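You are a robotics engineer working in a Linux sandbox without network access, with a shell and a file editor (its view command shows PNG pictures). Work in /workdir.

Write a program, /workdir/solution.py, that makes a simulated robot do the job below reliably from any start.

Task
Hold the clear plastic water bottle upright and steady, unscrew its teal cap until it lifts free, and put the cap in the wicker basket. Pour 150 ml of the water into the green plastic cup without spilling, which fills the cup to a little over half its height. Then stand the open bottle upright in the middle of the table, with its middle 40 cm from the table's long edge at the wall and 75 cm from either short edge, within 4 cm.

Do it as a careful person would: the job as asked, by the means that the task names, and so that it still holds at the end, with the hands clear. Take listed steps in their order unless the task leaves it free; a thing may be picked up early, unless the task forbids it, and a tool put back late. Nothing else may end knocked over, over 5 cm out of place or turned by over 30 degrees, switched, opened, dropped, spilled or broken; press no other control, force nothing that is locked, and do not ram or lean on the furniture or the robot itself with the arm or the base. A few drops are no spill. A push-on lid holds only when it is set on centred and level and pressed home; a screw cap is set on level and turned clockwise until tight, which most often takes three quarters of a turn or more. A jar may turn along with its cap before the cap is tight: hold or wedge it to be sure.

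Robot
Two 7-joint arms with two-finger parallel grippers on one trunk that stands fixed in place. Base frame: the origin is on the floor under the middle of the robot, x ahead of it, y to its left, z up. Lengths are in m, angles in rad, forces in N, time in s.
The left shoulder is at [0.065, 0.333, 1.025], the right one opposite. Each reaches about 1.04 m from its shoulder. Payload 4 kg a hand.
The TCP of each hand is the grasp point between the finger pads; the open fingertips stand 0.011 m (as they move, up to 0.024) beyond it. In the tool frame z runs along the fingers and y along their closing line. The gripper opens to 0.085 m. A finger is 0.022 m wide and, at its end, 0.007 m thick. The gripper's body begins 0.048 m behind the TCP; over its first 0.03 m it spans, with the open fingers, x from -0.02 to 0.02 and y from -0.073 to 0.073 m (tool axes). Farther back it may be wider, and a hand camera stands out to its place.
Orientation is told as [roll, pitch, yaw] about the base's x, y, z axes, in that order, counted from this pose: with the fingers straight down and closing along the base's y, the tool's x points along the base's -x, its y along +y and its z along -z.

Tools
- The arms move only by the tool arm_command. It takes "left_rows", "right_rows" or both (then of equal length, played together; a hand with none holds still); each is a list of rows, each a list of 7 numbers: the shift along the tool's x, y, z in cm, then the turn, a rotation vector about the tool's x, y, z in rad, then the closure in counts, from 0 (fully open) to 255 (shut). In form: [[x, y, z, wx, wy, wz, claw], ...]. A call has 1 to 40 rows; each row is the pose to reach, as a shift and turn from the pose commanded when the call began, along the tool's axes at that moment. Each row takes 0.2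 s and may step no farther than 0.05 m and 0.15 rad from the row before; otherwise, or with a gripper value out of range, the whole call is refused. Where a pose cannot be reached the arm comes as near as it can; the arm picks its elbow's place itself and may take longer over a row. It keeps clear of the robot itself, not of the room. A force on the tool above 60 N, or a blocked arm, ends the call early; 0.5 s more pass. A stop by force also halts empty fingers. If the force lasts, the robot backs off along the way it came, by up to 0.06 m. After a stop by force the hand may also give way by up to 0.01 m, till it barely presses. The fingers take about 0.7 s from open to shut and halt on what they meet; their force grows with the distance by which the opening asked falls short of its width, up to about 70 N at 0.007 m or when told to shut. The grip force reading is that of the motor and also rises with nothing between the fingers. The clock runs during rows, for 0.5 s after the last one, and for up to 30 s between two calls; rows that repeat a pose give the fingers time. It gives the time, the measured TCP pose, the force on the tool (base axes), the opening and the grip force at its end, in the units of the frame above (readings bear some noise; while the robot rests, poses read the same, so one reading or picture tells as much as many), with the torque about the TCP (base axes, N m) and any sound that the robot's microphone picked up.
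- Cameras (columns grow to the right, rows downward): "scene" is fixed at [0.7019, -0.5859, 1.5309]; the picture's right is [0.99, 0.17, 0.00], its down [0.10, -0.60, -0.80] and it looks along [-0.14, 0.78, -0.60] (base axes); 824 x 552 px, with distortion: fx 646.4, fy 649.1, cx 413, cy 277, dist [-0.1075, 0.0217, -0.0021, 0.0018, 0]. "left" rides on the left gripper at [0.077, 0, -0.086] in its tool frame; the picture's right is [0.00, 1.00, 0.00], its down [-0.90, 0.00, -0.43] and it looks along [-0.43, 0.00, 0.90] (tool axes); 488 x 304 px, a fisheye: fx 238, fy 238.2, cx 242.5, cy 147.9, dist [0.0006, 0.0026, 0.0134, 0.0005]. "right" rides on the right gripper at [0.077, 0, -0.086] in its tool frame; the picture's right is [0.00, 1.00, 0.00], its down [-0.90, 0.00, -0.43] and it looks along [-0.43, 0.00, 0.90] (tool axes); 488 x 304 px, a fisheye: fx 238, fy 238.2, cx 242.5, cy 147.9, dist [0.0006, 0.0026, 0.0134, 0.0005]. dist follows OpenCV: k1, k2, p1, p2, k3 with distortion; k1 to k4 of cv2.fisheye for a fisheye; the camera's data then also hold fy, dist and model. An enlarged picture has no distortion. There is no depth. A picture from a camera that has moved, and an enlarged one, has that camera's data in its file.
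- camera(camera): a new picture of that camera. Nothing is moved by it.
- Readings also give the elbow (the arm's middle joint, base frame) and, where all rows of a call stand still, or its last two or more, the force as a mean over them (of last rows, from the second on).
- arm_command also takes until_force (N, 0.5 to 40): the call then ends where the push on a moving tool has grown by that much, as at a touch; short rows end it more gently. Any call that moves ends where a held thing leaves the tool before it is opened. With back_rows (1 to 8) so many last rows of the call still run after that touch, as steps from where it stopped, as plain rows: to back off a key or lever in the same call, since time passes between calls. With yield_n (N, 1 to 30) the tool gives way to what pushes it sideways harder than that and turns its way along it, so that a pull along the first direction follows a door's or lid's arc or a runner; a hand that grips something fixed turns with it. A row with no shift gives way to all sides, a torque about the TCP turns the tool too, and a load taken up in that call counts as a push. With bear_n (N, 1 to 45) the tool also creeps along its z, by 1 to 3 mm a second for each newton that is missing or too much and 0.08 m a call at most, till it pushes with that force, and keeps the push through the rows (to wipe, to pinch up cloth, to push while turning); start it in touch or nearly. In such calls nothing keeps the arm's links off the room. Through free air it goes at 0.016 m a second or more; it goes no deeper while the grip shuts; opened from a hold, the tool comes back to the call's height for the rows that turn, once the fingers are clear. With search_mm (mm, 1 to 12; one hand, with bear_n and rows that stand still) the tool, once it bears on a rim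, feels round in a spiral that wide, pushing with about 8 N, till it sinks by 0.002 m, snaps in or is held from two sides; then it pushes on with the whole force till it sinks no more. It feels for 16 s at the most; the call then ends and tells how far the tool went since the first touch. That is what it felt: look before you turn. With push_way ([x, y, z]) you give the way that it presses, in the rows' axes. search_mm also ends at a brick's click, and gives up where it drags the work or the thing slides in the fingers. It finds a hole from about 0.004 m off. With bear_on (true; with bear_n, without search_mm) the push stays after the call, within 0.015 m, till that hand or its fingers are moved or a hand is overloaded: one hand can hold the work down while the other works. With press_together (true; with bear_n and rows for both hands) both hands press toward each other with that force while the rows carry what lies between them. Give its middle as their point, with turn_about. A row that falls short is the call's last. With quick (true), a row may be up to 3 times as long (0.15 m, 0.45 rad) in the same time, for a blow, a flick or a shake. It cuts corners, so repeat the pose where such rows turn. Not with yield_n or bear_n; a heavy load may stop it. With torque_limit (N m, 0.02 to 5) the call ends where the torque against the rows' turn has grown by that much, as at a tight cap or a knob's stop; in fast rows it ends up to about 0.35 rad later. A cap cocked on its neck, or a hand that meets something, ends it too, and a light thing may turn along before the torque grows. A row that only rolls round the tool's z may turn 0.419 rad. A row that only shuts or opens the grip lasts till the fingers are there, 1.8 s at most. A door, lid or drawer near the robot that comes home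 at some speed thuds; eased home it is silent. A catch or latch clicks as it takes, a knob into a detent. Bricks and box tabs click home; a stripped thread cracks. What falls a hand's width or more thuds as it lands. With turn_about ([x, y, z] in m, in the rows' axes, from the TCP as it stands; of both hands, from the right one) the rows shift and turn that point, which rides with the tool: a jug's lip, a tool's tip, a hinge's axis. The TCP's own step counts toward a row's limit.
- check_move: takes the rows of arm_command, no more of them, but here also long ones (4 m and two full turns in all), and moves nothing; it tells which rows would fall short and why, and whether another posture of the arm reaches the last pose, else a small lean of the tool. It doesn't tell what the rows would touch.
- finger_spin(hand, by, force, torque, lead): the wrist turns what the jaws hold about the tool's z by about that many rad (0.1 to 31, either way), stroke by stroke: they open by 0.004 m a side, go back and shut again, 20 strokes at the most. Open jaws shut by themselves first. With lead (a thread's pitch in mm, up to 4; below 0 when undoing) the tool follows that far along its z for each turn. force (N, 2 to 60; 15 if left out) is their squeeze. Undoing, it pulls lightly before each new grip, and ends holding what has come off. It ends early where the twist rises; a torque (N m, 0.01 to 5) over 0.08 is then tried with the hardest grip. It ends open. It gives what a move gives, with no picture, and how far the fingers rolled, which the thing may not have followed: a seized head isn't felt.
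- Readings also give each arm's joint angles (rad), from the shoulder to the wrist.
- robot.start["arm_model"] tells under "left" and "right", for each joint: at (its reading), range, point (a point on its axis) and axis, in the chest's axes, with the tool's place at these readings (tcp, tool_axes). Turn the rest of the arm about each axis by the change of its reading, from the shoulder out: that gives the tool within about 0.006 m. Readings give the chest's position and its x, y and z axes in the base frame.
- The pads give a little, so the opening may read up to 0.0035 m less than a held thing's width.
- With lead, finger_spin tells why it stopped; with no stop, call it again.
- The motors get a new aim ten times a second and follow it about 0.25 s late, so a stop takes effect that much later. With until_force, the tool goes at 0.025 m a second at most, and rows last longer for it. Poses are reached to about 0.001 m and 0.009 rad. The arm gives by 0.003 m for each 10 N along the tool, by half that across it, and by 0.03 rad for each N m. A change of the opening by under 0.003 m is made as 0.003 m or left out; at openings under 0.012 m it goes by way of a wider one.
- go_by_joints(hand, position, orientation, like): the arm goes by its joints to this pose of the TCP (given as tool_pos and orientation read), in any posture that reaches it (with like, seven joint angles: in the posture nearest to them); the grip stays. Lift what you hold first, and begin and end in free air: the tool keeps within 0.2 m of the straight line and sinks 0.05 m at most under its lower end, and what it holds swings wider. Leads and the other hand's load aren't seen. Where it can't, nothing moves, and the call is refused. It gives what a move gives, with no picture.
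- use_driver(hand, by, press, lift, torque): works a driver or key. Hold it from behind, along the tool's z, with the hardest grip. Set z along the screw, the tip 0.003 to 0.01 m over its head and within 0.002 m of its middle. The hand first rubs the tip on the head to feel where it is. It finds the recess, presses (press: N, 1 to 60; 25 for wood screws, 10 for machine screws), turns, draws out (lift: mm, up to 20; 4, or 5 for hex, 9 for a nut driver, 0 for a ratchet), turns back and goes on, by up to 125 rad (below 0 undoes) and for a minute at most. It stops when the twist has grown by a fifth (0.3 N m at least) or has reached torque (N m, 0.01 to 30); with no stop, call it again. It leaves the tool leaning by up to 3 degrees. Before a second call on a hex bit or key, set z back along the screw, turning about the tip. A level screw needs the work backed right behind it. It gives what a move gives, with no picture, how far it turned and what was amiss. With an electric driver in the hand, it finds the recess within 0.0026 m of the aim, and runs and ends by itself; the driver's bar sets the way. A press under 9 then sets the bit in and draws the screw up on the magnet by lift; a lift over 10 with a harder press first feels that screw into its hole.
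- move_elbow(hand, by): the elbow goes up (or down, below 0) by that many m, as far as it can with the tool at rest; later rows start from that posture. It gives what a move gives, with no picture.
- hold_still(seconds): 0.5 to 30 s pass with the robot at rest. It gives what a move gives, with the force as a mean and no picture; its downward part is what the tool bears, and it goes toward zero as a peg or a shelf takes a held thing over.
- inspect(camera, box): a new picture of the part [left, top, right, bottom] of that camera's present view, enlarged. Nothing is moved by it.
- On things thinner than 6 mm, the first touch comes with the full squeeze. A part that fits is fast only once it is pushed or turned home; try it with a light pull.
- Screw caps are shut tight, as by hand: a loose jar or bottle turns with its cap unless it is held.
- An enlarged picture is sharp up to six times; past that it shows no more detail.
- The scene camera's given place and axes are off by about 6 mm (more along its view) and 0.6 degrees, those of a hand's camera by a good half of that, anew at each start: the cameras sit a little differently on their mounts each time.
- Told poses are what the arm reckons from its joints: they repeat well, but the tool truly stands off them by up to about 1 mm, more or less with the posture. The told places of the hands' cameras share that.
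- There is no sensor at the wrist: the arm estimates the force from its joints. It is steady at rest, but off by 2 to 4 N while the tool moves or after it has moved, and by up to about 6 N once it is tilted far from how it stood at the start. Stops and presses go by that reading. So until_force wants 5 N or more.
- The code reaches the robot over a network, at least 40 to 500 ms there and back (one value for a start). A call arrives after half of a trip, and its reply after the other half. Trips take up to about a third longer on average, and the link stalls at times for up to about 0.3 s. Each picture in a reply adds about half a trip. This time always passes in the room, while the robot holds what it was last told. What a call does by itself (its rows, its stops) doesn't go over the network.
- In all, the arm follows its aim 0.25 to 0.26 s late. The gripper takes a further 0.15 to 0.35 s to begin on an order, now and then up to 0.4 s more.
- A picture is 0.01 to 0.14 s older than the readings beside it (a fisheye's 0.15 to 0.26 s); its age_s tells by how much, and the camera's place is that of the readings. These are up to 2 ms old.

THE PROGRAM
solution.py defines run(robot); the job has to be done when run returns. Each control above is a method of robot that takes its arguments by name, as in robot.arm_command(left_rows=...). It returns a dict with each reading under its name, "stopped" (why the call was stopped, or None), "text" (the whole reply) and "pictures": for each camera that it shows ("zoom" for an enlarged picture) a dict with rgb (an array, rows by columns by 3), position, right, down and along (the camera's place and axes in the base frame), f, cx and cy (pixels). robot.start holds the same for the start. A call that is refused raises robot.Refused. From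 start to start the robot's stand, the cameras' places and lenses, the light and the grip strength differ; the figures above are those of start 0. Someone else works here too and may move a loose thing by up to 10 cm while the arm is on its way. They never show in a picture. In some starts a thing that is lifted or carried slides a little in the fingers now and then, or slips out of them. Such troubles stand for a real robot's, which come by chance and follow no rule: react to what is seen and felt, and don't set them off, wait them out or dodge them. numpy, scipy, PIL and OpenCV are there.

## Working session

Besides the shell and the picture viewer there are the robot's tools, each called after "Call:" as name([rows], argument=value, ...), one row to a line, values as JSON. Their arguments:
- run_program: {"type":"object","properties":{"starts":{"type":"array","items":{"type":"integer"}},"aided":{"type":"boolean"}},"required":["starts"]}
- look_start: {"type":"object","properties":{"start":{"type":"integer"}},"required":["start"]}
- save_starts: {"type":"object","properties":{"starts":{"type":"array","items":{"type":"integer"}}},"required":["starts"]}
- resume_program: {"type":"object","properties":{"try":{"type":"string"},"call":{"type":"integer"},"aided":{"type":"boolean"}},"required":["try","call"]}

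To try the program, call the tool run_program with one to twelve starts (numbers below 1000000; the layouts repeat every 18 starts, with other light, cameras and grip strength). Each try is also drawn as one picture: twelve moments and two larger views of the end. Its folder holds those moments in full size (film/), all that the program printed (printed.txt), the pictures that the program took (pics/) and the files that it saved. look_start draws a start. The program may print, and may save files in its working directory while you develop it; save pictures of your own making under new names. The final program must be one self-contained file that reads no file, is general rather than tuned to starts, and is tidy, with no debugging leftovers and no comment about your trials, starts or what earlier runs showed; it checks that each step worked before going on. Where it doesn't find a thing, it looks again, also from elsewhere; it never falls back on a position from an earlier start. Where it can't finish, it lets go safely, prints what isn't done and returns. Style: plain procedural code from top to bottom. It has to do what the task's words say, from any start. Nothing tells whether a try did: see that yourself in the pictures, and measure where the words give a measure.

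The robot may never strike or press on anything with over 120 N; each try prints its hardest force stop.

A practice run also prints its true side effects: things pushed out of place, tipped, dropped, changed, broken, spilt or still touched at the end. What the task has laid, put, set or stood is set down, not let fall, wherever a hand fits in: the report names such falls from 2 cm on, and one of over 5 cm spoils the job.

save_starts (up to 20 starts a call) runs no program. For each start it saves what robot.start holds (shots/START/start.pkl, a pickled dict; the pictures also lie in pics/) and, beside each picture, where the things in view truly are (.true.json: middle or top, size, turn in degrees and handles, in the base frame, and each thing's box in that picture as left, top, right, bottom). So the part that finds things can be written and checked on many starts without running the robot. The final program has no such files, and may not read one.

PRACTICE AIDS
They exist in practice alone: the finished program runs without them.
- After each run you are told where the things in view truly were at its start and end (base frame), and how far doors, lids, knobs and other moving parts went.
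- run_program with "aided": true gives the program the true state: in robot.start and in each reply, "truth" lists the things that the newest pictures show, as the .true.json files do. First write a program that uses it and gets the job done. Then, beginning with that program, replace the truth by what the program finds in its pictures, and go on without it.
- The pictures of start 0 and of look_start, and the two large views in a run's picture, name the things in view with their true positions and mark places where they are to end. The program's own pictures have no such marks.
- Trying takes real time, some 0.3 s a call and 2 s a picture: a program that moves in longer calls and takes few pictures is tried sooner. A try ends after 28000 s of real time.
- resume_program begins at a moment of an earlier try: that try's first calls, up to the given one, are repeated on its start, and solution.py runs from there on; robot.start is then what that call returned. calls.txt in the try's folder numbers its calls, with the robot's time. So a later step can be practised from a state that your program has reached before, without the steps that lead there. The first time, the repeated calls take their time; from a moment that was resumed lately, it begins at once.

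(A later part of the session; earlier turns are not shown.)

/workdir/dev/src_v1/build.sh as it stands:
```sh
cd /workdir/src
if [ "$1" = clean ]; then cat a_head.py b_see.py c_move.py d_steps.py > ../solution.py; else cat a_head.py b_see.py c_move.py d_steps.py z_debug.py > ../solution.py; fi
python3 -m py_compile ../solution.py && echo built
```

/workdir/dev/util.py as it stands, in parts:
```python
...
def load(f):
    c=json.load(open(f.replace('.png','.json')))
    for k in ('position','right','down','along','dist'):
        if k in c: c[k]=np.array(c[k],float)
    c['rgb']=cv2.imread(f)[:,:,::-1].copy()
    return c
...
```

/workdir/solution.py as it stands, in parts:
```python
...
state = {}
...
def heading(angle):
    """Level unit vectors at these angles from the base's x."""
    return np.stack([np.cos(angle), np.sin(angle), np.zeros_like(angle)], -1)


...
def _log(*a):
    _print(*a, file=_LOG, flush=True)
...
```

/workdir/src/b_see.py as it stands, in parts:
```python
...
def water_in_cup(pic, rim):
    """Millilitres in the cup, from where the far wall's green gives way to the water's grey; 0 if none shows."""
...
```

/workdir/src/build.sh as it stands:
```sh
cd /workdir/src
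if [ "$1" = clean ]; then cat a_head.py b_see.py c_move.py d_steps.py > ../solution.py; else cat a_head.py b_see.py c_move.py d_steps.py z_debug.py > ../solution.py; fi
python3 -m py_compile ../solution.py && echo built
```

View /workdir/runs/060_start48/film.png

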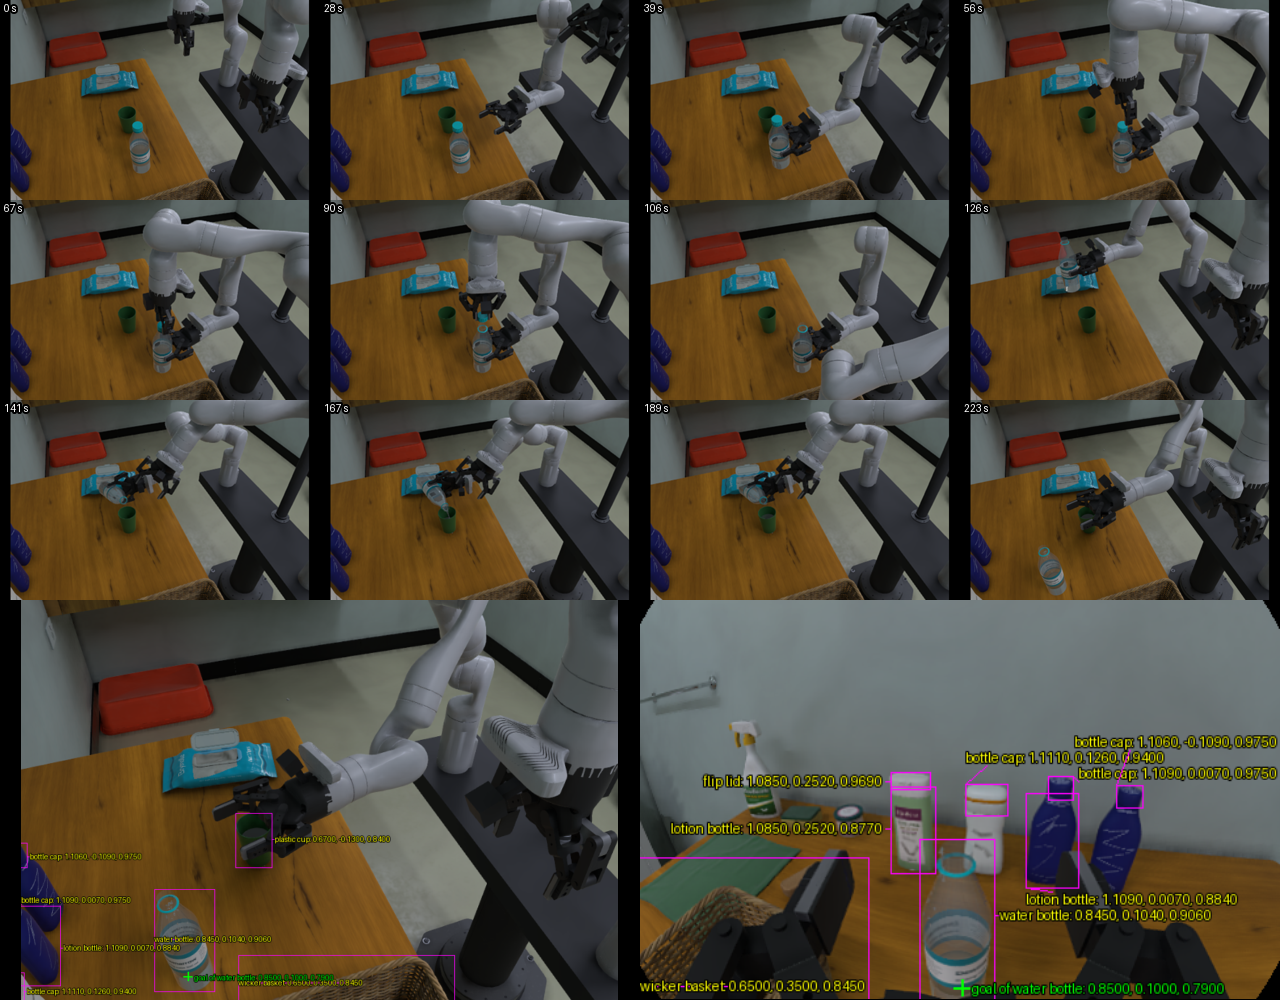

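View /workdir/runs/060_start49/film.png

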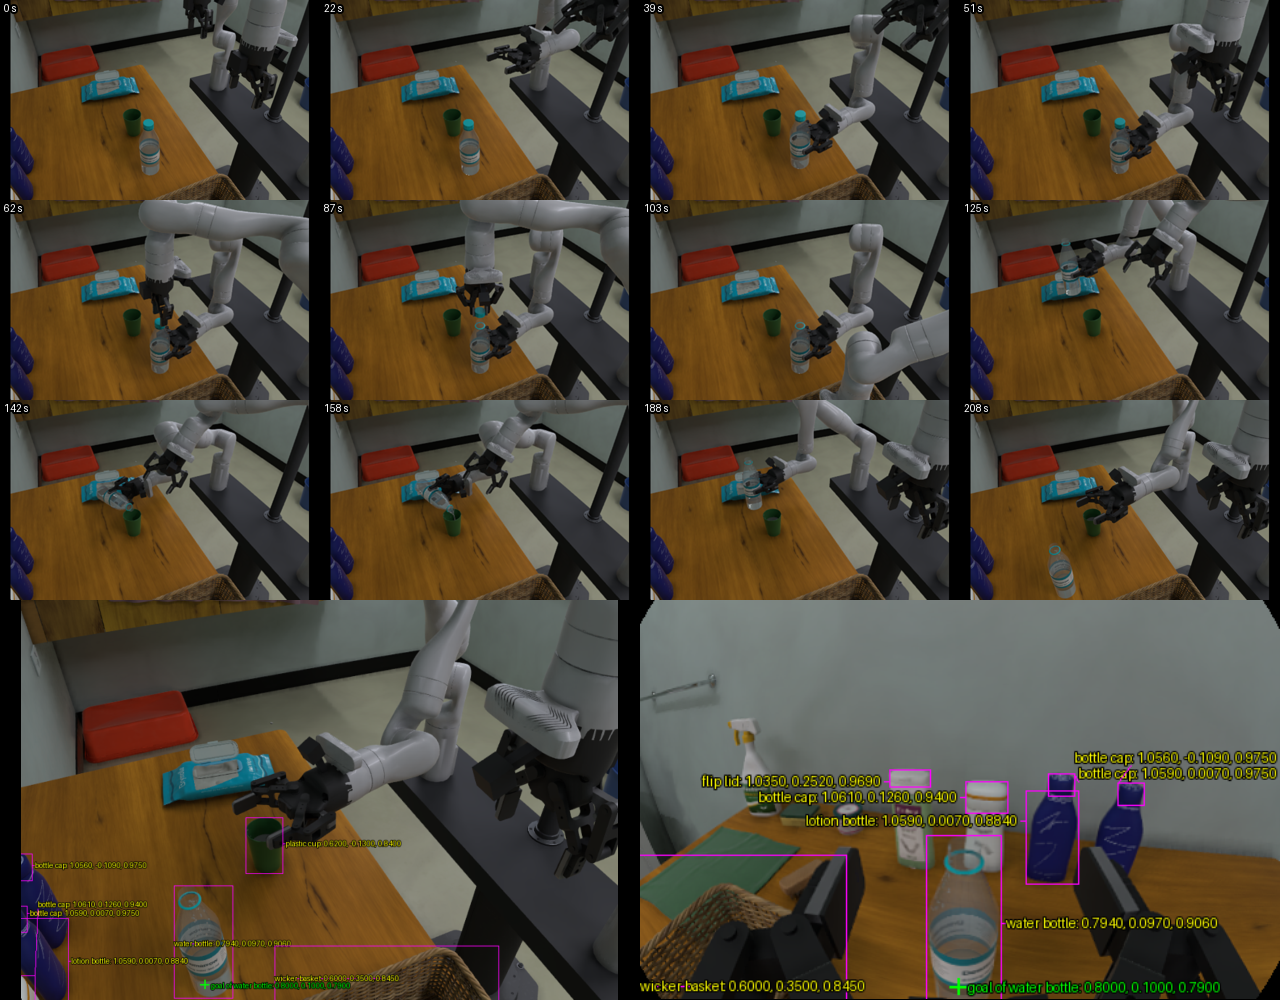

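```bash
cd /workdir; cat runs/060_start48/printed.txt; grep -n "water_in_cup\|fit_rim" runs/060_start48/log.txt | head -80; cat src/z_debug.py
```

```text
The cup holds about 152 ml.
END {'table': array([0.8432, 0.1029, 0.7897]), 'bottle': array([0.8437, 0.102 , 0.7897]), 'cup': array([ 0.6692, -0.1312,  0.7897])}
84:  #65 fit_rim -> (array([ 0.6692, -0.1312,  0.8899]), np.float64(0.925)) cpu=0.01
88:  #69 fit_rim -> (array([ 0.6699, -0.1315,  0.8887]), np.float64(1.0)) cpu=0.01
90:  #69 water_in_cup -> 0.0 cpu=0.01
93:  #71 fit_rim -> (array([ 0.6699, -0.1315,  0.8887]), np.float64(0.9416666666666667)) cpu=0.01
95:  #71 water_in_cup -> 0.0 cpu=0.01
97:  #73 fit_rim -> (array([ 0.6699, -0.1314,  0.8889]), np.float64(0.9166666666666666)) cpu=0.01
99:  #73 water_in_cup -> 13.71327842918296 cpu=0.01
101:  #75 fit_rim -> (array([ 0.67  , -0.1314,  0.8887]), np.float64(0.9083333333333333)) cpu=0.01
103:  #75 water_in_cup -> 12.317727873044994 cpu=0.01
105:  #77 fit_rim -> (array([ 0.6699, -0.1313,  0.8888]), np.float64(0.9)) cpu=0.01
107:  #77 water_in_cup -> 11.853747284803397 cpu=0.01
109:  #79 fit_rim -> (array([ 0.67  , -0.1314,  0.8888]), np.float64(0.9166666666666666)) cpu=0.01
111:  #79 water_in_cup -> 12.317727873044994 cpu=0.01
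113:  #81 fit_rim -> (array([ 0.6699, -0.1314,  0.8888]), np.float64(0.9333333333333333)) cpu=0.01
115:  #81 water_in_cup -> 12.782309667018161 cpu=0.01
117:  #83 fit_rim -> (array([ 0.6699, -0.1314,  0.8889]), np.float64(0.9)) cpu=0.01
119:  #83 water_in_cup -> 11.390367513037543 cpu=0.01
121:  #85 fit_rim -> (array([ 0.6699, -0.1314,  0.889 ]), np.float64(0.9083333333333333)) cpu=0.01
123:  #85 water_in_cup -> 12.317727873044994 cpu=0.01
125:  #87 fit_rim -> (array([ 0.6699, -0.1315,  0.8889]), np.float64(0.9416666666666667)) cpu=0.01
127:  #87 water_in_cup -> 0.0 cpu=0.01
129:  #89 fit_rim -> (array([ 0.6699, -0.1314,  0.8889]), np.float64(0.95)) cpu=0.01
131:  #89 water_in_cup -> 10.465408861909305 cpu=0.01
133:  #91 fit_rim -> (array([ 0.6698, -0.1314,  0.8889]), np.float64(0.95)) cpu=0.01
135:  #91 water_in_cup -> 0.0 cpu=0.01
137:  #93 fit_rim -> (array([ 0.6699, -0.1313,  0.889 ]), np.float64(0.8916666666666667)) cpu=0.01
139:  #93 water_in_cup -> 0.0 cpu=0.01
141:  #95 fit_rim -> (array([ 0.6699, -0.1313,  0.8889]), np.float64(0.8916666666666667)) cpu=0.01
143:  #95 water_in_cup -> 0.0 cpu=0.01
145:  #97 fit_rim -> (array([ 0.67  , -0.1313,  0.8888]), np.float64(0.8666666666666667)) cpu=0.01
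147:  #97 water_in_cup -> 15.582447549551178 cpu=0.01
149:  #99 fit_rim -> (array([ 0.6699, -0.1313,  0.8889]), np.float64(0.8666666666666667)) cpu=0.01
151:  #99 water_in_cup -> 25.5546962118852 cpu=0.01
153:  #101 fit_rim -> (array([ 0.6699, -0.1314,  0.8889]), np.float64(0.8916666666666667)) cpu=0.01
155:  #101 water_in_cup -> 37.28229866838127 cpu=0.01
157:  #103 fit_rim -> (array([ 0.6699, -0.1313,  0.8889]), np.float64(0.8833333333333333)) cpu=0.01
159:  #103 water_in_cup -> 48.34692181251164 cpu=0.01
161:  #105 fit_rim -> (array([ 0.6699, -0.1314,  0.8889]), np.float64(0.9083333333333333)) cpu=0.01
163:  #105 water_in_cup -> 60.76532892278787 cpu=0.02
165:  #107 fit_rim -> (array([ 0.6699, -0.1314,  0.889 ]), np.float64(0.875)) cpu=0.01
167:  #107 water_in_cup -> 77.89699524915733 cpu=0.01
169:  #109 fit_rim -> (array([ 0.6699, -0.1313,  0.889 ]), np.float64(0.875)) cpu=0.01
171:  #109 water_in_cup -> 95.12966178668195 cpu=0.01
173:  #111 fit_rim -> (array([ 0.6699, -0.1313,  0.8889]), np.float64(0.8833333333333333)) cpu=0.01
175:  #111 water_in_cup -> 108.32681091790255 cpu=0.01
177:  #113 fit_rim -> (array([ 0.6699, -0.1312,  0.8891]), np.float64(0.9)) cpu=0.01
179:  #113 water_in_cup -> 124.27362620121154 cpu=0.01
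183:  #116 fit_rim -> (array([ 0.67  , -0.1314,  0.8888]), np.float64(0.925)) cpu=0.01
185:  #116 water_in_cup -> 140.10054967914746 cpu=0.01
189:  #120 fit_rim -> (array([ 0.67  , -0.1314,  0.8888]), np.float64(0.9333333333333333)) cpu=0.01
191:  #120 water_in_cup -> 151.96244397632478 cpu=0.01


# ---- debug harness (not part of the program)
import pickle as _pk, time as _time
np.set_printoptions(precision=4, suppress=True, linewidth=200)
_T = {}
_print = print
_LOG = open('log.txt', 'w')
def _log(*a):
    _print(*a, file=_LOG, flush=True)
_N = [0]
def _truth(r):
    for t in r.get('truth', []) or []:
        if t['name'] in ('water bottle', 'plastic cup', 'wicker basket') or (t['name'] == 'bottle cap' and abs(t['size'][0] - 0.033) < 0.002 and abs(t['size'][2] - 0.016) < 0.002):
            old = _T.get(t['name'])
            if old and t['name'] in ('plastic cup', 'wicker basket') and np.linalg.norm(np.subtract(old['centre'], t['centre'])) > 0.003:
                _log('   !!MOVED', t['name'], old['centre'], t['centre'], t['yaw']); print('!!MOVED', t['name'], _N[0])
            _T[t['name']] = t
def _tr():
    if 'water bottle' not in _T: return ''
    b = _T['water bottle']; p, R = tool_pose('right')
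    return f" B={b['centre']} tilt={b['tilt']} yaw={b['yaw']} inR={np.round(1000 * R.T @ (np.array(b['centre']) - p))} cap={_T.get('bottle cap', {}).get('centre')}"
class _Robot:
    def __init__(s, r): s.r = r; s.start = r.start; s.Refused = r.Refused
    def __getattr__(s, n):
        def call(**k):
            r = getattr(s.r, n)(**k); _truth(r); _N[0] += 1
            heard = [l for l in r['text'].split('\n') if l.startswith('heard')]
            if n in ('arm_command', 'go_by_joints', 'hold_still'):
                h = 'left' if 'left_rows' in k or k.get('hand') == 'left' else 'right'
                state['reading'] = r
                _log(f"  #{_N[0]} {r['time_s']} {n[:3]} {h[0]} n={len(k.get(h + '_rows', []))} p={r[h + '_tool_pos']} c={state['claw'][h]} w={r[h + '_gripper_width']} g={r[h + '_gripper_force']} F={r.get(h + '_mean force', r[h + '_ft_force'])} Mz={r[h + '_moment'][2]} q={np.round(r[h + '_joint angles'], 1).tolist()}{_tr()}", heard or '', (r['stopped'] or '')[:75])
            return r
        return call
def _wrap(name, save=False):
    f = globals()[name]
    def g(*a, **k):
        t = _time.process_time()
        if not save: _log(f'>> {name}')
        out = f(*a, **k)
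        if save:
            _log(f'  #{_N[0]} {name} -> {out} cpu={_time.process_time() - t:.2f}')
            _pk.dump({'args': a, 'kw': k, 'out': out, 'state': {x: y for x, y in state.items() if x != 'reading'}, 'reading': {x: y for x, y in state['reading'].items() if x not in ('pictures', 'arm_model')}, 'truth': dict(_T)}, open(f'd_{_N[0]:03d}_{name}.pkl', 'wb'))
        return out
    g.__name__ = name
    globals()[name] = g
for _n in ('find_mount', 'find_loose_cap', 'find_table', 'find_bottle', 'find_cap', 'find_cup', 'find_basket', 'fit_label', 'fit_cap', 'fit_rim', 'fit_ring', 'water_in_cup'): _wrap(_n, True)
for _n in ('survey', 'take_bottle', 'approach_bottle', 'carry_bottle', 'set_bottle_down', 'sight_cap', 'twist_cap_off', 'stow_cap', 'line_up_with_cup', 'stand_upright', 'pour', 'pour_most', 'top_up', 'stand_bottle_in_the_middle', 'pick_up_cap'):
    if _n in globals(): _wrap(_n)
_run = run
def run(robot):
    _T.clear(); _N[0] = 0; _truth(robot.start)
    _run(_Robot(robot))
    print('END', {k: v for k, v in state.items() if k in ('poured', 'table', 'bottle', 'cup')})
```

```bash
cd /workdir; grep -n "water_in_cup" runs/060_start49/log.txt | head -40; cat > dev/wv.py <<'E'
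import sys, glob, pickle, numpy as np, cv2
from PIL import Image
ims=[]
for f in sorted(glob.glob(sys.argv[1]+'/d_*water_in_cup.pkl'))[int(sys.argv[2]):int(sys.argv[3])]:
    d=pickle.load(open(f,'rb')); im=cv2.resize(d['args'][0]['rgb'],(400,400))
    im=np.clip(im*1.6,0,255).astype(np.uint8)
    cv2.putText(im,f"{f.split('/')[-1][2:5]} {d['out']:.0f}",(5,20),0,0.7,(255,255,0),2); ims.append(im)
while len(ims)%4: ims.append(ims[0]*0)
Image.fromarray(np.vstack([np.hstack(ims[i:i+4]) for i in range(0,len(ims),4)])).save('/workdir/pics/wv.png')
E
python3 dev/wv.py runs/060_start49 -14 100 2>&1 | tail -3; cat dev/y1.py | head -60
```

```text
90:  #69 water_in_cup -> 0.0 cpu=0.01
95:  #71 water_in_cup -> 0.0 cpu=0.01
99:  #73 water_in_cup -> 0.0 cpu=0.01
103:  #75 water_in_cup -> 0.0 cpu=0.01
107:  #77 water_in_cup -> 0.0 cpu=0.01
111:  #79 water_in_cup -> 0.0 cpu=0.01
115:  #81 water_in_cup -> 0.0 cpu=0.01
119:  #83 water_in_cup -> 0.0 cpu=0.01
123:  #85 water_in_cup -> 0.0 cpu=0.01
127:  #87 water_in_cup -> 0.0 cpu=0.01
131:  #89 water_in_cup -> 0.0 cpu=0.01
135:  #91 water_in_cup -> 0.0 cpu=0.01
139:  #93 water_in_cup -> 0.0 cpu=0.01
143:  #95 water_in_cup -> 16.0512486828107 cpu=0.01
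147:  #97 water_in_cup -> 46.820246709824396 cpu=0.01
151:  #99 water_in_cup -> 48.34692181251164 cpu=0.01
155:  #101 water_in_cup -> 43.78386475284696 cpu=0.02
159:  #103 water_in_cup -> 48.34692181251164 cpu=0.01
163:  #105 water_in_cup -> 58.1479702496982 cpu=0.01
167:  #107 water_in_cup -> 77.35159400511802 cpu=0.01
171:  #109 water_in_cup -> 96.83101158020773 cpu=0.01
175:  #111 water_in_cup -> 108.9086397018434 cpu=0.01
179:  #113 water_in_cup -> 120.09174178219578 cpu=0.01
183:  #115 water_in_cup -> 127.88474371034324 cpu=0.01
187:  #117 water_in_cup -> 136.4068242837347 cpu=0.01
193:  #120 water_in_cup -> 146.31227694245024 cpu=0.01

# dev: drop the cap at some moment of the carry, stop after stow_cap
_mode = [None]
_lay = lay_cap_in_basket
_done = []
def _drop(robot):
    _done.append(1)
    state['reading'] = robot.arm_command(left_rows=[[0, 0, 0, 0, 0, 0, 120]] * 2)
    state['reading'] = robot.arm_command(left_rows=[[0, 0, 0, 0, 0, 0, 255]] * 4)
    raise Slipped('test drop')
def _pick(robot):
    return int(robot.start['right_tool_pos'][0] * 1e4) % 3
def lay_cap_in_basket(robot):
    if not _done:
        rise(robot, 'left', 0.29, step=0.015, within=0.1)
        move(robot, 'left', tool_pose('left')[0] + [-0.01 * _pick(robot), 0.09 + 0.02 * _pick(robot), 0])
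        _drop(robot)
    _lay(robot)
def pour(robot):
    raise Stuck('test end')
```

View /workdir/pics/wv.png

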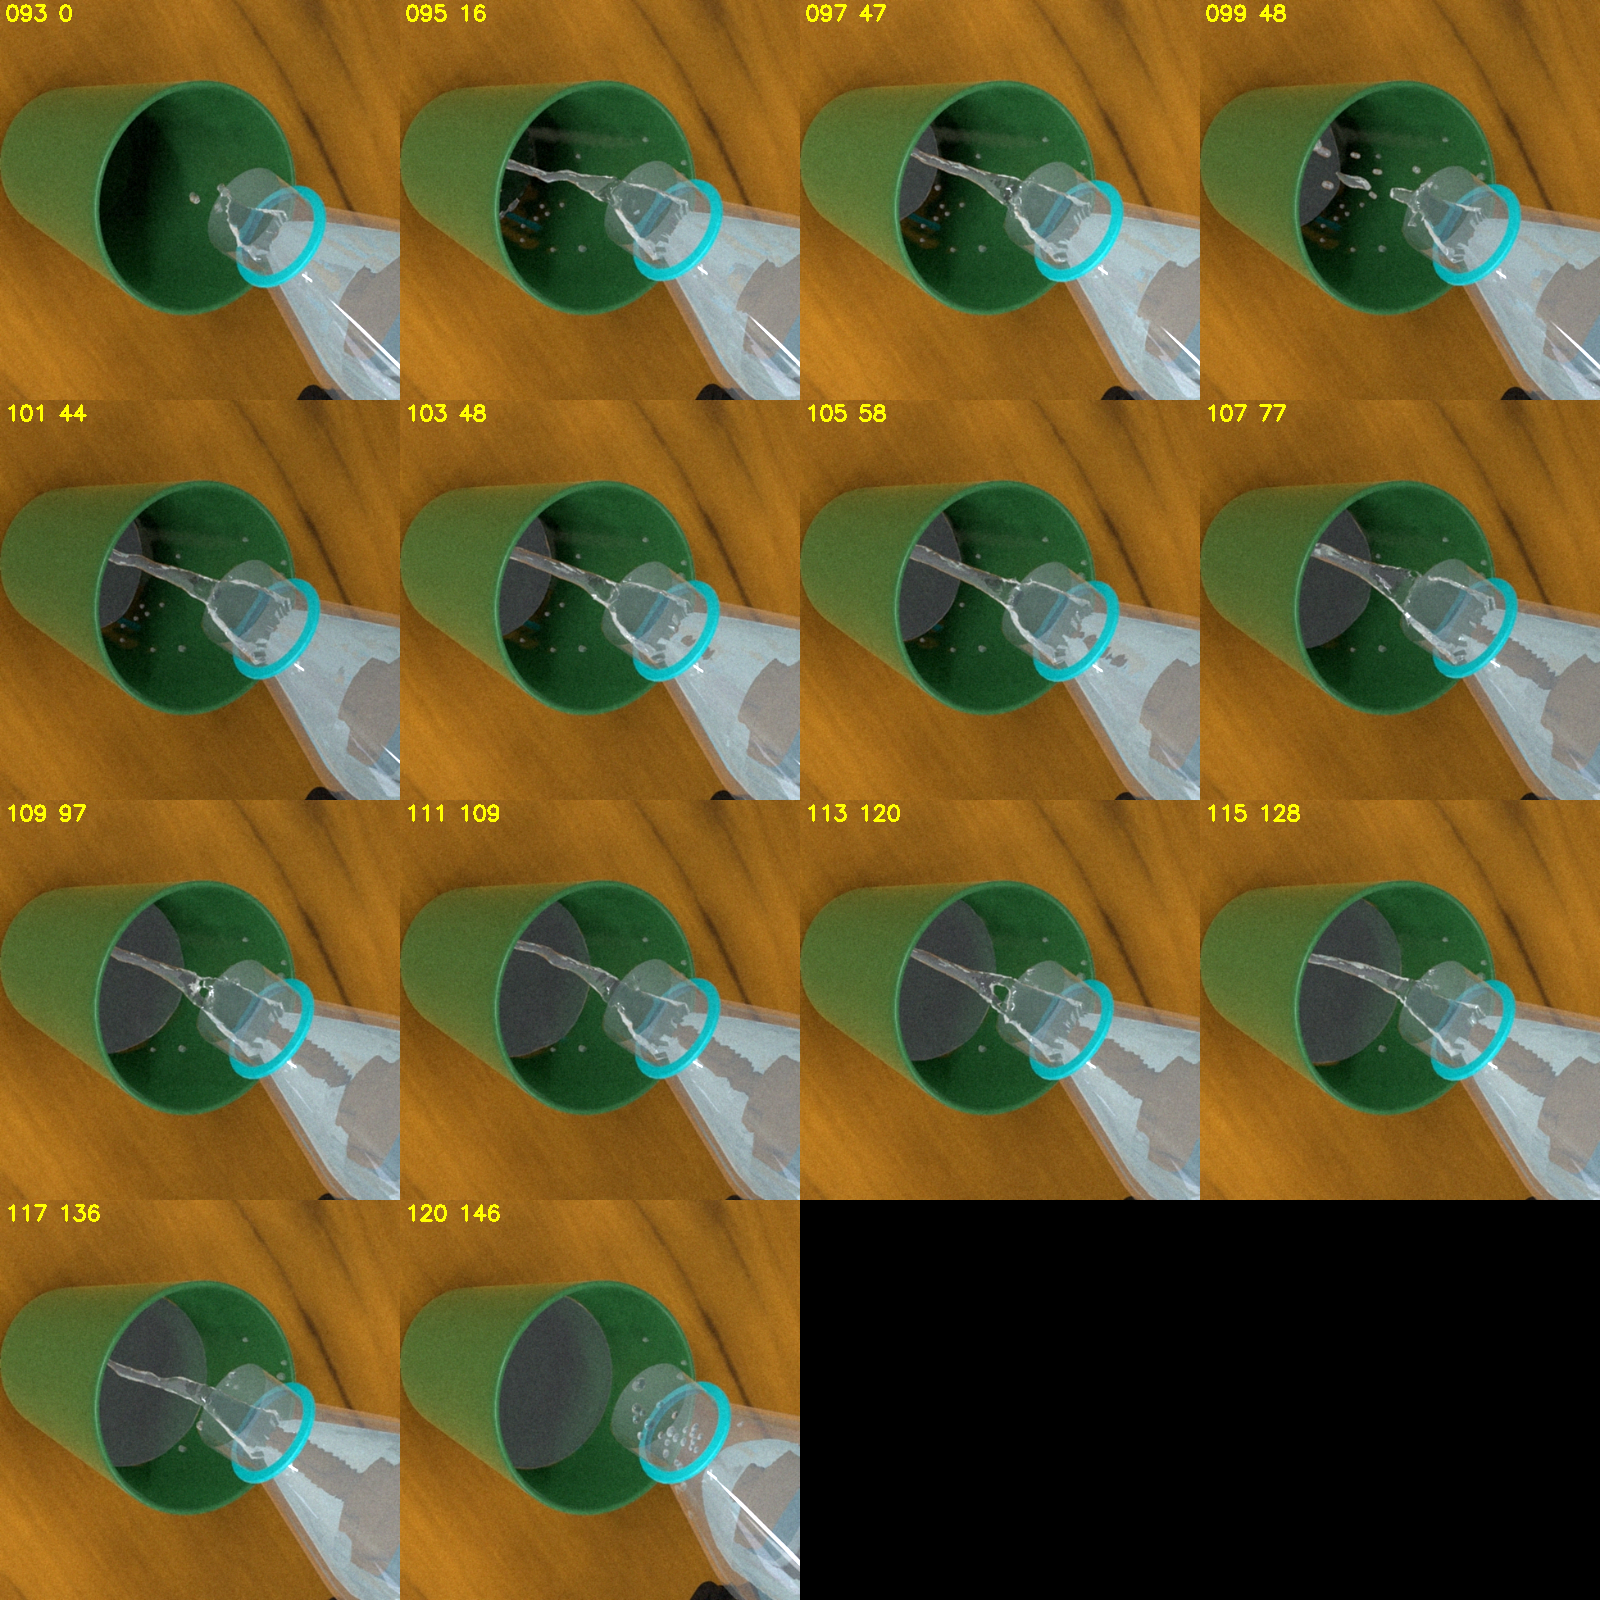

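```bash
cd /workdir; cat > dev/y3.py <<'E'

# dev: the remembered places are wrong by up to 10 cm
_R = [None]
_seen = set()
def _off(robot, name):
    if _R[0] is None:
        _R[0] = np.random.default_rng(int(abs(robot.start['right_tool_pos'][0]) * 1e4))
    d = heading(_R[0].uniform(0, 6.283)) * _R[0].uniform(0.06, 0.10)
    state[name] = state[name].copy(); state[name][:3] += d
    print('belief of', name, 'off by', d); _log('!!OFF', name, d)
def _once(key):
    if key in _seen: return False
    _seen.add(key); return True
_sv = survey
def survey(robot):
    _seen.clear(); _R[0] = None
    _sv(robot); _off(robot, 'bottle')
_lay = lay_cap_in_basket
def lay_cap_in_basket(robot):
    if _once('b'): _off(robot, 'basket')
    _lay(robot)
_lu = line_up_with_cup
def line_up_with_cup(robot):
    if _once('c'): _off(robot, 'cup')
    return _lu(robot)
E
sh src/build.sh; cat dev/y3.py >> solution.py; python3 -m py_compile solution.py
```

```text
built
```

Call:
run_program(starts=[0,1,2,3,4,5,6,7], aided=true)

```text
start 0: the program ran to its end; ended at 254 s after 153 calls; force stops 0; side effects: none; picture: runs/061_start0/film.png
truly, at the start (base frame, m): water bottle middle [0.67, 0.12, 0.906], turned -90.0 degrees; plastic cup middle [0.67, -0.08, 0.84], turned -90.0 degrees; wooden table top [0.85, 0.15, 0.79], turned -90.0 degrees; bottle cap middle [0.67, 0.12, 1.018], turned -90.0 degrees
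truly, at the end (base frame, m): water bottle middle [0.844, 0.151, 0.906], turned -88.0 degrees; plastic cup middle [0.67, -0.08, 0.84], turned -90.0 degrees; wooden table top [0.85, 0.15, 0.79], turned -90.0 degrees; wicker basket middle [0.65, 0.4, 0.845], turned 0.0 degrees; bottle cap middle [1.109, 0.057, 0.975], turned -88.0 degrees; bottle cap middle [0.609, 0.401, 0.806], turned 101.0 degrees; bottle cap middle [1.111, 0.176, 0.94], turned -87.0 degrees; flip lid middle [1.085, 0.302, 0.969], turned to -0.0 degrees (shut 0.0, open 150.0); bottle cap middle [1.106, -0.059, 0.975], turned -102.0 degrees; lotion bottle middle [1.109, 0.057, 0.884], turned -88.0 degrees; lotion bottle middle [1.085, 0.302, 0.877], turned -90.0 degrees
truly, parts that move: flip lid turns from 0 (shut) to 150 (open) degrees: -0 at the start, -0 to -0 on the way, -0 at the end; wipes lid turns from 0 (shut) to 172 (open) degrees: 163.2 at the start, 163.2 to 163.2 on the way, 163.2 at the end
belief of bottle off by [-0.0351 -0.0504  0.    ]
belief of basket off by [ 0.07   -0.0396  0.    ]
belief of cup off by [ 0.0075 -0.0628  0.    ]
The cup holds about 154 ml.
END {'table': array([0.8438, 0.1511, 0.7897]), 'bottle': array([0.8436, 0.1496, 0.7897]), 'cup': array([ 0.6697, -0.082 ,  0.7897])}

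start 1: the program ran to its end; ended at 256 s after 151 calls; force stops 0; side effects: none; picture: runs/061_start1/film.png
truly, at the start (base frame, m): water bottle middle [0.62, 0.07, 0.906], turned -90.0 degrees; plastic cup middle [0.62, -0.13, 0.84], turned -90.0 degrees; wooden table top [0.8, 0.1, 0.79], turned -90.0 degrees; bottle cap middle [0.62, 0.07, 1.018], turned -90.0 degrees; wicker basket middle [0.6, 0.35, 0.845], turned 0.0 degrees
truly, at the end (base frame, m): water bottle middle [0.789, 0.111, 0.906], turned -89.0 degrees; plastic cup middle [0.62, -0.13, 0.84], turned -90.0 degrees; wooden table top [0.8, 0.1, 0.79], turned -90.0 degrees; wicker basket middle [0.6, 0.35, 0.845], turned 0.0 degrees; bottle cap middle [0.564, 0.349, 0.806], turned 91.0 degrees; bottle cap middle [1.059, 0.007, 0.975], turned -88.0 degrees; bottle cap middle [1.061, 0.126, 0.94], turned -87.0 degrees; flip lid middle [1.035, 0.252, 0.969], turned to -0.0 degrees (shut 0.0, open 150.0); bottle cap middle [1.056, -0.109, 0.975], turned -102.0 degrees
truly, parts that move: wipes lid turns from 0 (shut) to 172 (open) degrees: 163.2 at the start, 163.2 to 163.2 on the way, 163.2 at the end; flip lid turns from 0 (shut) to 150 (open) degrees: -0 at the start, -0 to -0 on the way, -0 at the end
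belief of bottle off by [-0.092 -0.026  0.   ]
belief of basket off by [-0.0338  0.0514  0.    ]
belief of cup off by [ 0.0185 -0.0628  0.    ]
The cup holds about 151 ml.
END {'table': array([0.789 , 0.1093, 0.789 ]), 'bottle': array([0.7867, 0.1108, 0.789 ]), 'cup': array([ 0.6192, -0.1315,  0.789 ])}

start 2: the program ran to its end; ended at 234 s after 159 calls; force stops 0; side effects: none; picture: runs/061_start2/film.png
truly, at the start (base frame, m): water bottle middle [0.67, 0.07, 0.906], turned -90.0 degrees; plastic cup middle [0.67, -0.13, 0.84], turned -90.0 degrees; wooden table top [0.85, 0.1, 0.79], turned -90.0 degrees; bottle cap middle [0.67, 0.07, 1.018], turned -90.0 degrees; wicker basket middle [0.65, 0.35, 0.845], turned 0.0 degrees
truly, at the end (base frame, m): water bottle middle [0.848, 0.097, 0.906], turned -88.0 degrees; plastic cup middle [0.67, -0.13, 0.84], turned -90.0 degrees; wooden table top [0.85, 0.1, 0.79], turned -90.0 degrees; wicker basket middle [0.65, 0.35, 0.845], turned 0.0 degrees; bottle cap middle [1.109, 0.007, 0.975], turned -88.0 degrees; bottle cap middle [0.624, 0.348, 0.806], turned 89.0 degrees; bottle cap middle [1.111, 0.126, 0.94], turned -87.0 degrees; flip lid middle [1.085, 0.252, 0.969], turned to -0.0 degrees (shut 0.0, open 150.0); bottle cap middle [1.106, -0.109, 0.975], turned -102.0 degrees; lotion bottle middle [1.109, 0.007, 0.884], turned -88.0 degrees; lotion bottle middle [1.085, 0.252, 0.877], turned -90.0 degrees
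truly, parts that move: flip lid turns from 0 (shut) to 150 (open) degrees: -0 at the start, -0 to -0 on the way, -0 at the end; wipes lid turns from 0 (shut) to 172 (open) degrees: 163.2 at the start, 163.2 to 163.2 on the way, 163.2 at the end
belief of bottle off by [-0.0217 -0.0922  0.    ]
belief of basket off by [ 0.0599 -0.0255  0.    ]
belief of cup off by [-0.0647  0.0646  0.    ]
The cup holds about 149 ml.
END {'table': array([0.8478, 0.0962, 0.7889]), 'bottle': array([0.8468, 0.099 , 0.7889]), 'cup': array([ 0.6708, -0.1286,  0.7889])}

start 3: the program ran to its end; ended at 246 s after 144 calls; force stops 0; side effects: none; picture: runs/061_start3/film.png
truly, at the start (base frame, m): water bottle middle [0.67, 0.12, 0.906], turned -90.0 degrees; plastic cup middle [0.67, -0.08, 0.84], turned -90.0 degrees; wooden table top [0.85, 0.15, 0.79], turned -90.0 degrees; bottle cap middle [0.67, 0.12, 1.018], turned -90.0 degrees
truly, at the end (base frame, m): water bottle middle [0.846, 0.164, 0.906], turned -89.0 degrees; plastic cup middle [0.67, -0.08, 0.84], turned -90.0 degrees; wooden table top [0.85, 0.15, 0.79], turned -90.0 degrees; wicker basket middle [0.65, 0.4, 0.845], turned 0.0 degrees; bottle cap middle [1.109, 0.057, 0.975], turned -88.0 degrees; flip lid middle [1.085, 0.302, 0.969], turned to -0.0 degrees (shut 0.0, open 150.0); bottle cap middle [1.111, 0.176, 0.94], turned -87.0 degrees; bottle cap middle [0.541, 0.395, 0.806], turned 91.0 degrees; bottle cap middle [1.106, -0.059, 0.975], turned -102.0 degrees; lotion bottle middle [1.085, 0.302, 0.877], turned -90.0 degrees; lotion bottle middle [1.109, 0.057, 0.884], turned -88.0 degrees
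truly, parts that move: wipes lid turns from 0 (shut) to 172 (open) degrees: 163.2 at the start, 163.2 to 163.2 on the way, 163.2 at the end; flip lid turns from 0 (shut) to 150 (open) degrees: -0 at the start, -0 to -0 on the way, -0 at the end
belief of bottle off by [ 0.054  -0.0562  0.    ]
belief of basket off by [-0.0692 -0.0065  0.    ]
belief of cup off by [-0.0904  0.0372  0.    ]
The cup holds about 151 ml.
END {'table': array([0.8447, 0.1634, 0.7895]), 'bottle': array([0.8427, 0.165 , 0.7895]), 'cup': array([ 0.6685, -0.0799,  0.7895])}

start 4: the program ran to its end; ended at 230 s after 157 calls; force stops 0; side effects: none; picture: runs/061_start4/film.png
truly, at the start (base frame, m): water bottle middle [0.62, 0.07, 0.906], turned -90.0 degrees; plastic cup middle [0.62, -0.13, 0.84], turned -90.0 degrees; wooden table top [0.8, 0.1, 0.79], turned -90.0 degrees; bottle cap middle [0.62, 0.07, 1.018], turned -90.0 degrees; wicker basket middle [0.6, 0.35, 0.845], turned 0.0 degrees
truly, at the end (base frame, m): water bottle middle [0.801, 0.092, 0.906], turned -87.0 degrees; plastic cup middle [0.62, -0.13, 0.84], turned -90.0 degrees; wooden table top [0.8, 0.1, 0.79], turned -90.0 degrees; bottle cap middle [1.059, 0.007, 0.975], turned -88.0 degrees; wicker basket middle [0.6, 0.35, 0.845], turned 0.0 degrees; bottle cap middle [1.061, 0.126, 0.94], turned -87.0 degrees; flip lid middle [1.035, 0.252, 0.969], turned to -0.0 degrees (shut 0.0, open 150.0); bottle cap middle [1.056, -0.109, 0.975], turned -102.0 degrees; lotion bottle middle [1.059, 0.007, 0.884], turned -88.0 degrees; lotion bottle middle [1.035, 0.252, 0.877], turned -90.0 degrees
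truly, parts that move: wipes lid turns from 0 (shut) to 172 (open) degrees: 163.2 at the start, 163.2 to 163.2 on the way, 163.2 at the end; flip lid turns from 0 (shut) to 150 (open) degrees: -0 at the start, -0 to -0 on the way, -0 at the end
belief of bottle off by [-0.0337  0.0667  0.    ]
belief of basket off by [-0.0335 -0.0765  0.    ]
belief of cup off by [ 0.075  -0.0003  0.    ]
The cup holds about 151 ml.
END {'table': array([0.799 , 0.0918, 0.7895]), 'bottle': array([0.7983, 0.0936, 0.7895]), 'cup': array([ 0.6226, -0.1313,  0.7895])}

start 5: the program ran to its end; ended at 222 s after 152 calls; force stops 0; side effects: none; picture: runs/061_start5/film.png
truly, at the start (base frame, m): water bottle middle [0.67, 0.07, 0.906], turned -90.0 degrees; plastic cup middle [0.67, -0.13, 0.84], turned -90.0 degrees; wooden table top [0.85, 0.1, 0.79], turned -90.0 degrees; bottle cap middle [0.67, 0.07, 1.018], turned -90.0 degrees
truly, at the end (base frame, m): water bottle middle [0.847, 0.101, 0.906], turned -89.0 degrees; plastic cup middle [0.67, -0.13, 0.84], turned -90.0 degrees; wooden table top [0.85, 0.1, 0.79], turned -90.0 degrees; wicker basket middle [0.65, 0.35, 0.845], turned 0.0 degrees; bottle cap middle [1.109, 0.007, 0.975], turned -88.0 degrees; bottle cap middle [0.688, 0.361, 0.806], turned 69.0 degrees; bottle cap middle [1.111, 0.126, 0.94], turned -87.0 degrees; flip lid middle [1.085, 0.252, 0.969], turned to -0.0 degrees (shut 0.0, open 150.0); bottle cap middle [1.106, -0.109, 0.975], turned -102.0 degrees; lotion bottle middle [1.109, 0.007, 0.884], turned -88.0 degrees; lotion bottle middle [1.085, 0.252, 0.877], turned -90.0 degrees
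truly, parts that move: flip lid turns from 0 (shut) to 150 (open) degrees: -0 at the start, -0 to -0 on the way, -0 at the end; wipes lid turns from 0 (shut) to 172 (open) degrees: 163.2 at the start, 163.2 to 163.2 on the way, 163.2 at the end
belief of bottle off by [0.0687 0.0043 0.    ]
belief of basket off by [0.0775 0.0124 0.    ]
belief of cup off by [0.0684 0.0014 0.    ]
The cup holds about 150 ml.
END {'table': array([0.8448, 0.1007, 0.79  ]), 'bottle': array([0.8489, 0.1028, 0.79  ]), 'cup': array([ 0.67  , -0.1312,  0.79  ])}

start 6: the program ran to its end; ended at 228 s after 157 calls; force stops 0; side effects: none; picture: runs/061_start6/film.png
truly, at the start (base frame, m): water bottle middle [0.67, 0.12, 0.906], turned -90.0 degrees; plastic cup middle [0.67, -0.08, 0.84], turned -90.0 degrees; wooden table top [0.85, 0.15, 0.79], turned -90.0 degrees; bottle cap middle [0.67, 0.12, 1.018], turned -90.0 degrees
truly, at the end (base frame, m): water bottle middle [0.845, 0.164, 0.906], turned -88.0 degrees; plastic cup middle [0.67, -0.08, 0.84], turned -90.0 degrees; wooden table top [0.85, 0.15, 0.79], turned -90.0 degrees; wicker basket middle [0.65, 0.4, 0.845], turned 0.0 degrees; bottle cap middle [1.109, 0.057, 0.975], turned -88.0 degrees; bottle cap middle [0.618, 0.404, 0.806], turned 89.0 degrees; flip lid middle [1.085, 0.302, 0.969], turned to -0.0 degrees (shut 0.0, open 150.0); bottle cap middle [1.111, 0.176, 0.94], turned -87.0 degrees; bottle cap middle [1.106, -0.059, 0.975], turned -102.0 degrees; lotion bottle middle [1.085, 0.302, 0.877], turned -90.0 degrees; lotion bottle middle [1.109, 0.057, 0.884], turned -88.0 degrees
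truly, parts that move: wipes lid turns from 0 (shut) to 172 (open) degrees: 163.2 at the start, 163.2 to 163.2 on the way, 163.2 at the end; flip lid turns from 0 (shut) to 150 (open) degrees: -0 at the start, -0 to -0 on the way, -0 at the end
belief of bottle off by [-0.0598 -0.0401  0.    ]
belief of basket off by [-0.0608  0.0406  0.    ]
belief of cup off by [-0.0619  0.0732  0.    ]
The cup holds about 153 ml.
END {'table': array([0.8439, 0.1637, 0.7892]), 'bottle': array([0.8425, 0.1653, 0.7892]), 'cup': array([ 0.6678, -0.0804,  0.7892])}

start 7: the program ran to its end; ended at 246 s after 155 calls; force stops 0; side effects: none; picture: runs/061_start7/film.png
truly, at the start (base frame, m): water bottle middle [0.62, 0.07, 0.906], turned -90.0 degrees; plastic cup middle [0.62, -0.13, 0.84], turned -90.0 degrees; wooden table top [0.8, 0.1, 0.79], turned -90.0 degrees; bottle cap middle [0.62, 0.07, 1.018], turned -90.0 degrees
truly, at the end (base frame, m): water bottle middle [0.795, 0.102, 0.906], turned -89.0 degrees; plastic cup middle [0.62, -0.13, 0.84], turned -90.0 degrees; wooden table top [0.8, 0.1, 0.79], turned -90.0 degrees; wicker basket middle [0.6, 0.35, 0.845], turned 0.0 degrees; bottle cap middle [1.059, 0.007, 0.975], turned -88.0 degrees; bottle cap middle [0.569, 0.35, 0.806], turned 90.0 degrees; bottle cap middle [1.061, 0.126, 0.94], turned -87.0 degrees; flip lid middle [1.035, 0.252, 0.969], turned to -0.0 degrees (shut 0.0, open 150.0); bottle cap middle [1.056, -0.109, 0.975], turned -102.0 degrees; lotion bottle middle [1.059, 0.007, 0.884], turned -88.0 degrees; lotion bottle middle [1.035, 0.252, 0.877], turned -90.0 degrees
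truly, parts that move: wipes lid turns from 0 (shut) to 172 (open) degrees: 163.2 at the start, 163.2 to 163.2 on the way, 163.2 at the end; flip lid turns from 0 (shut) to 150 (open) degrees: -0 at the start, -0 to -0 on the way, -0 at the end
belief of bottle off by [-0.0385 -0.0494  0.    ]
belief of basket off by [0.0213 0.0594 0.    ]
belief of cup off by [ 0.0692 -0.0666  0.    ]
The cup holds about 148 ml.
END {'table': array([0.7933, 0.1017, 0.7895]), 'bottle': array([0.7939, 0.1044, 0.7895]), 'cup': array([ 0.6211, -0.1316,  0.7895])}
```

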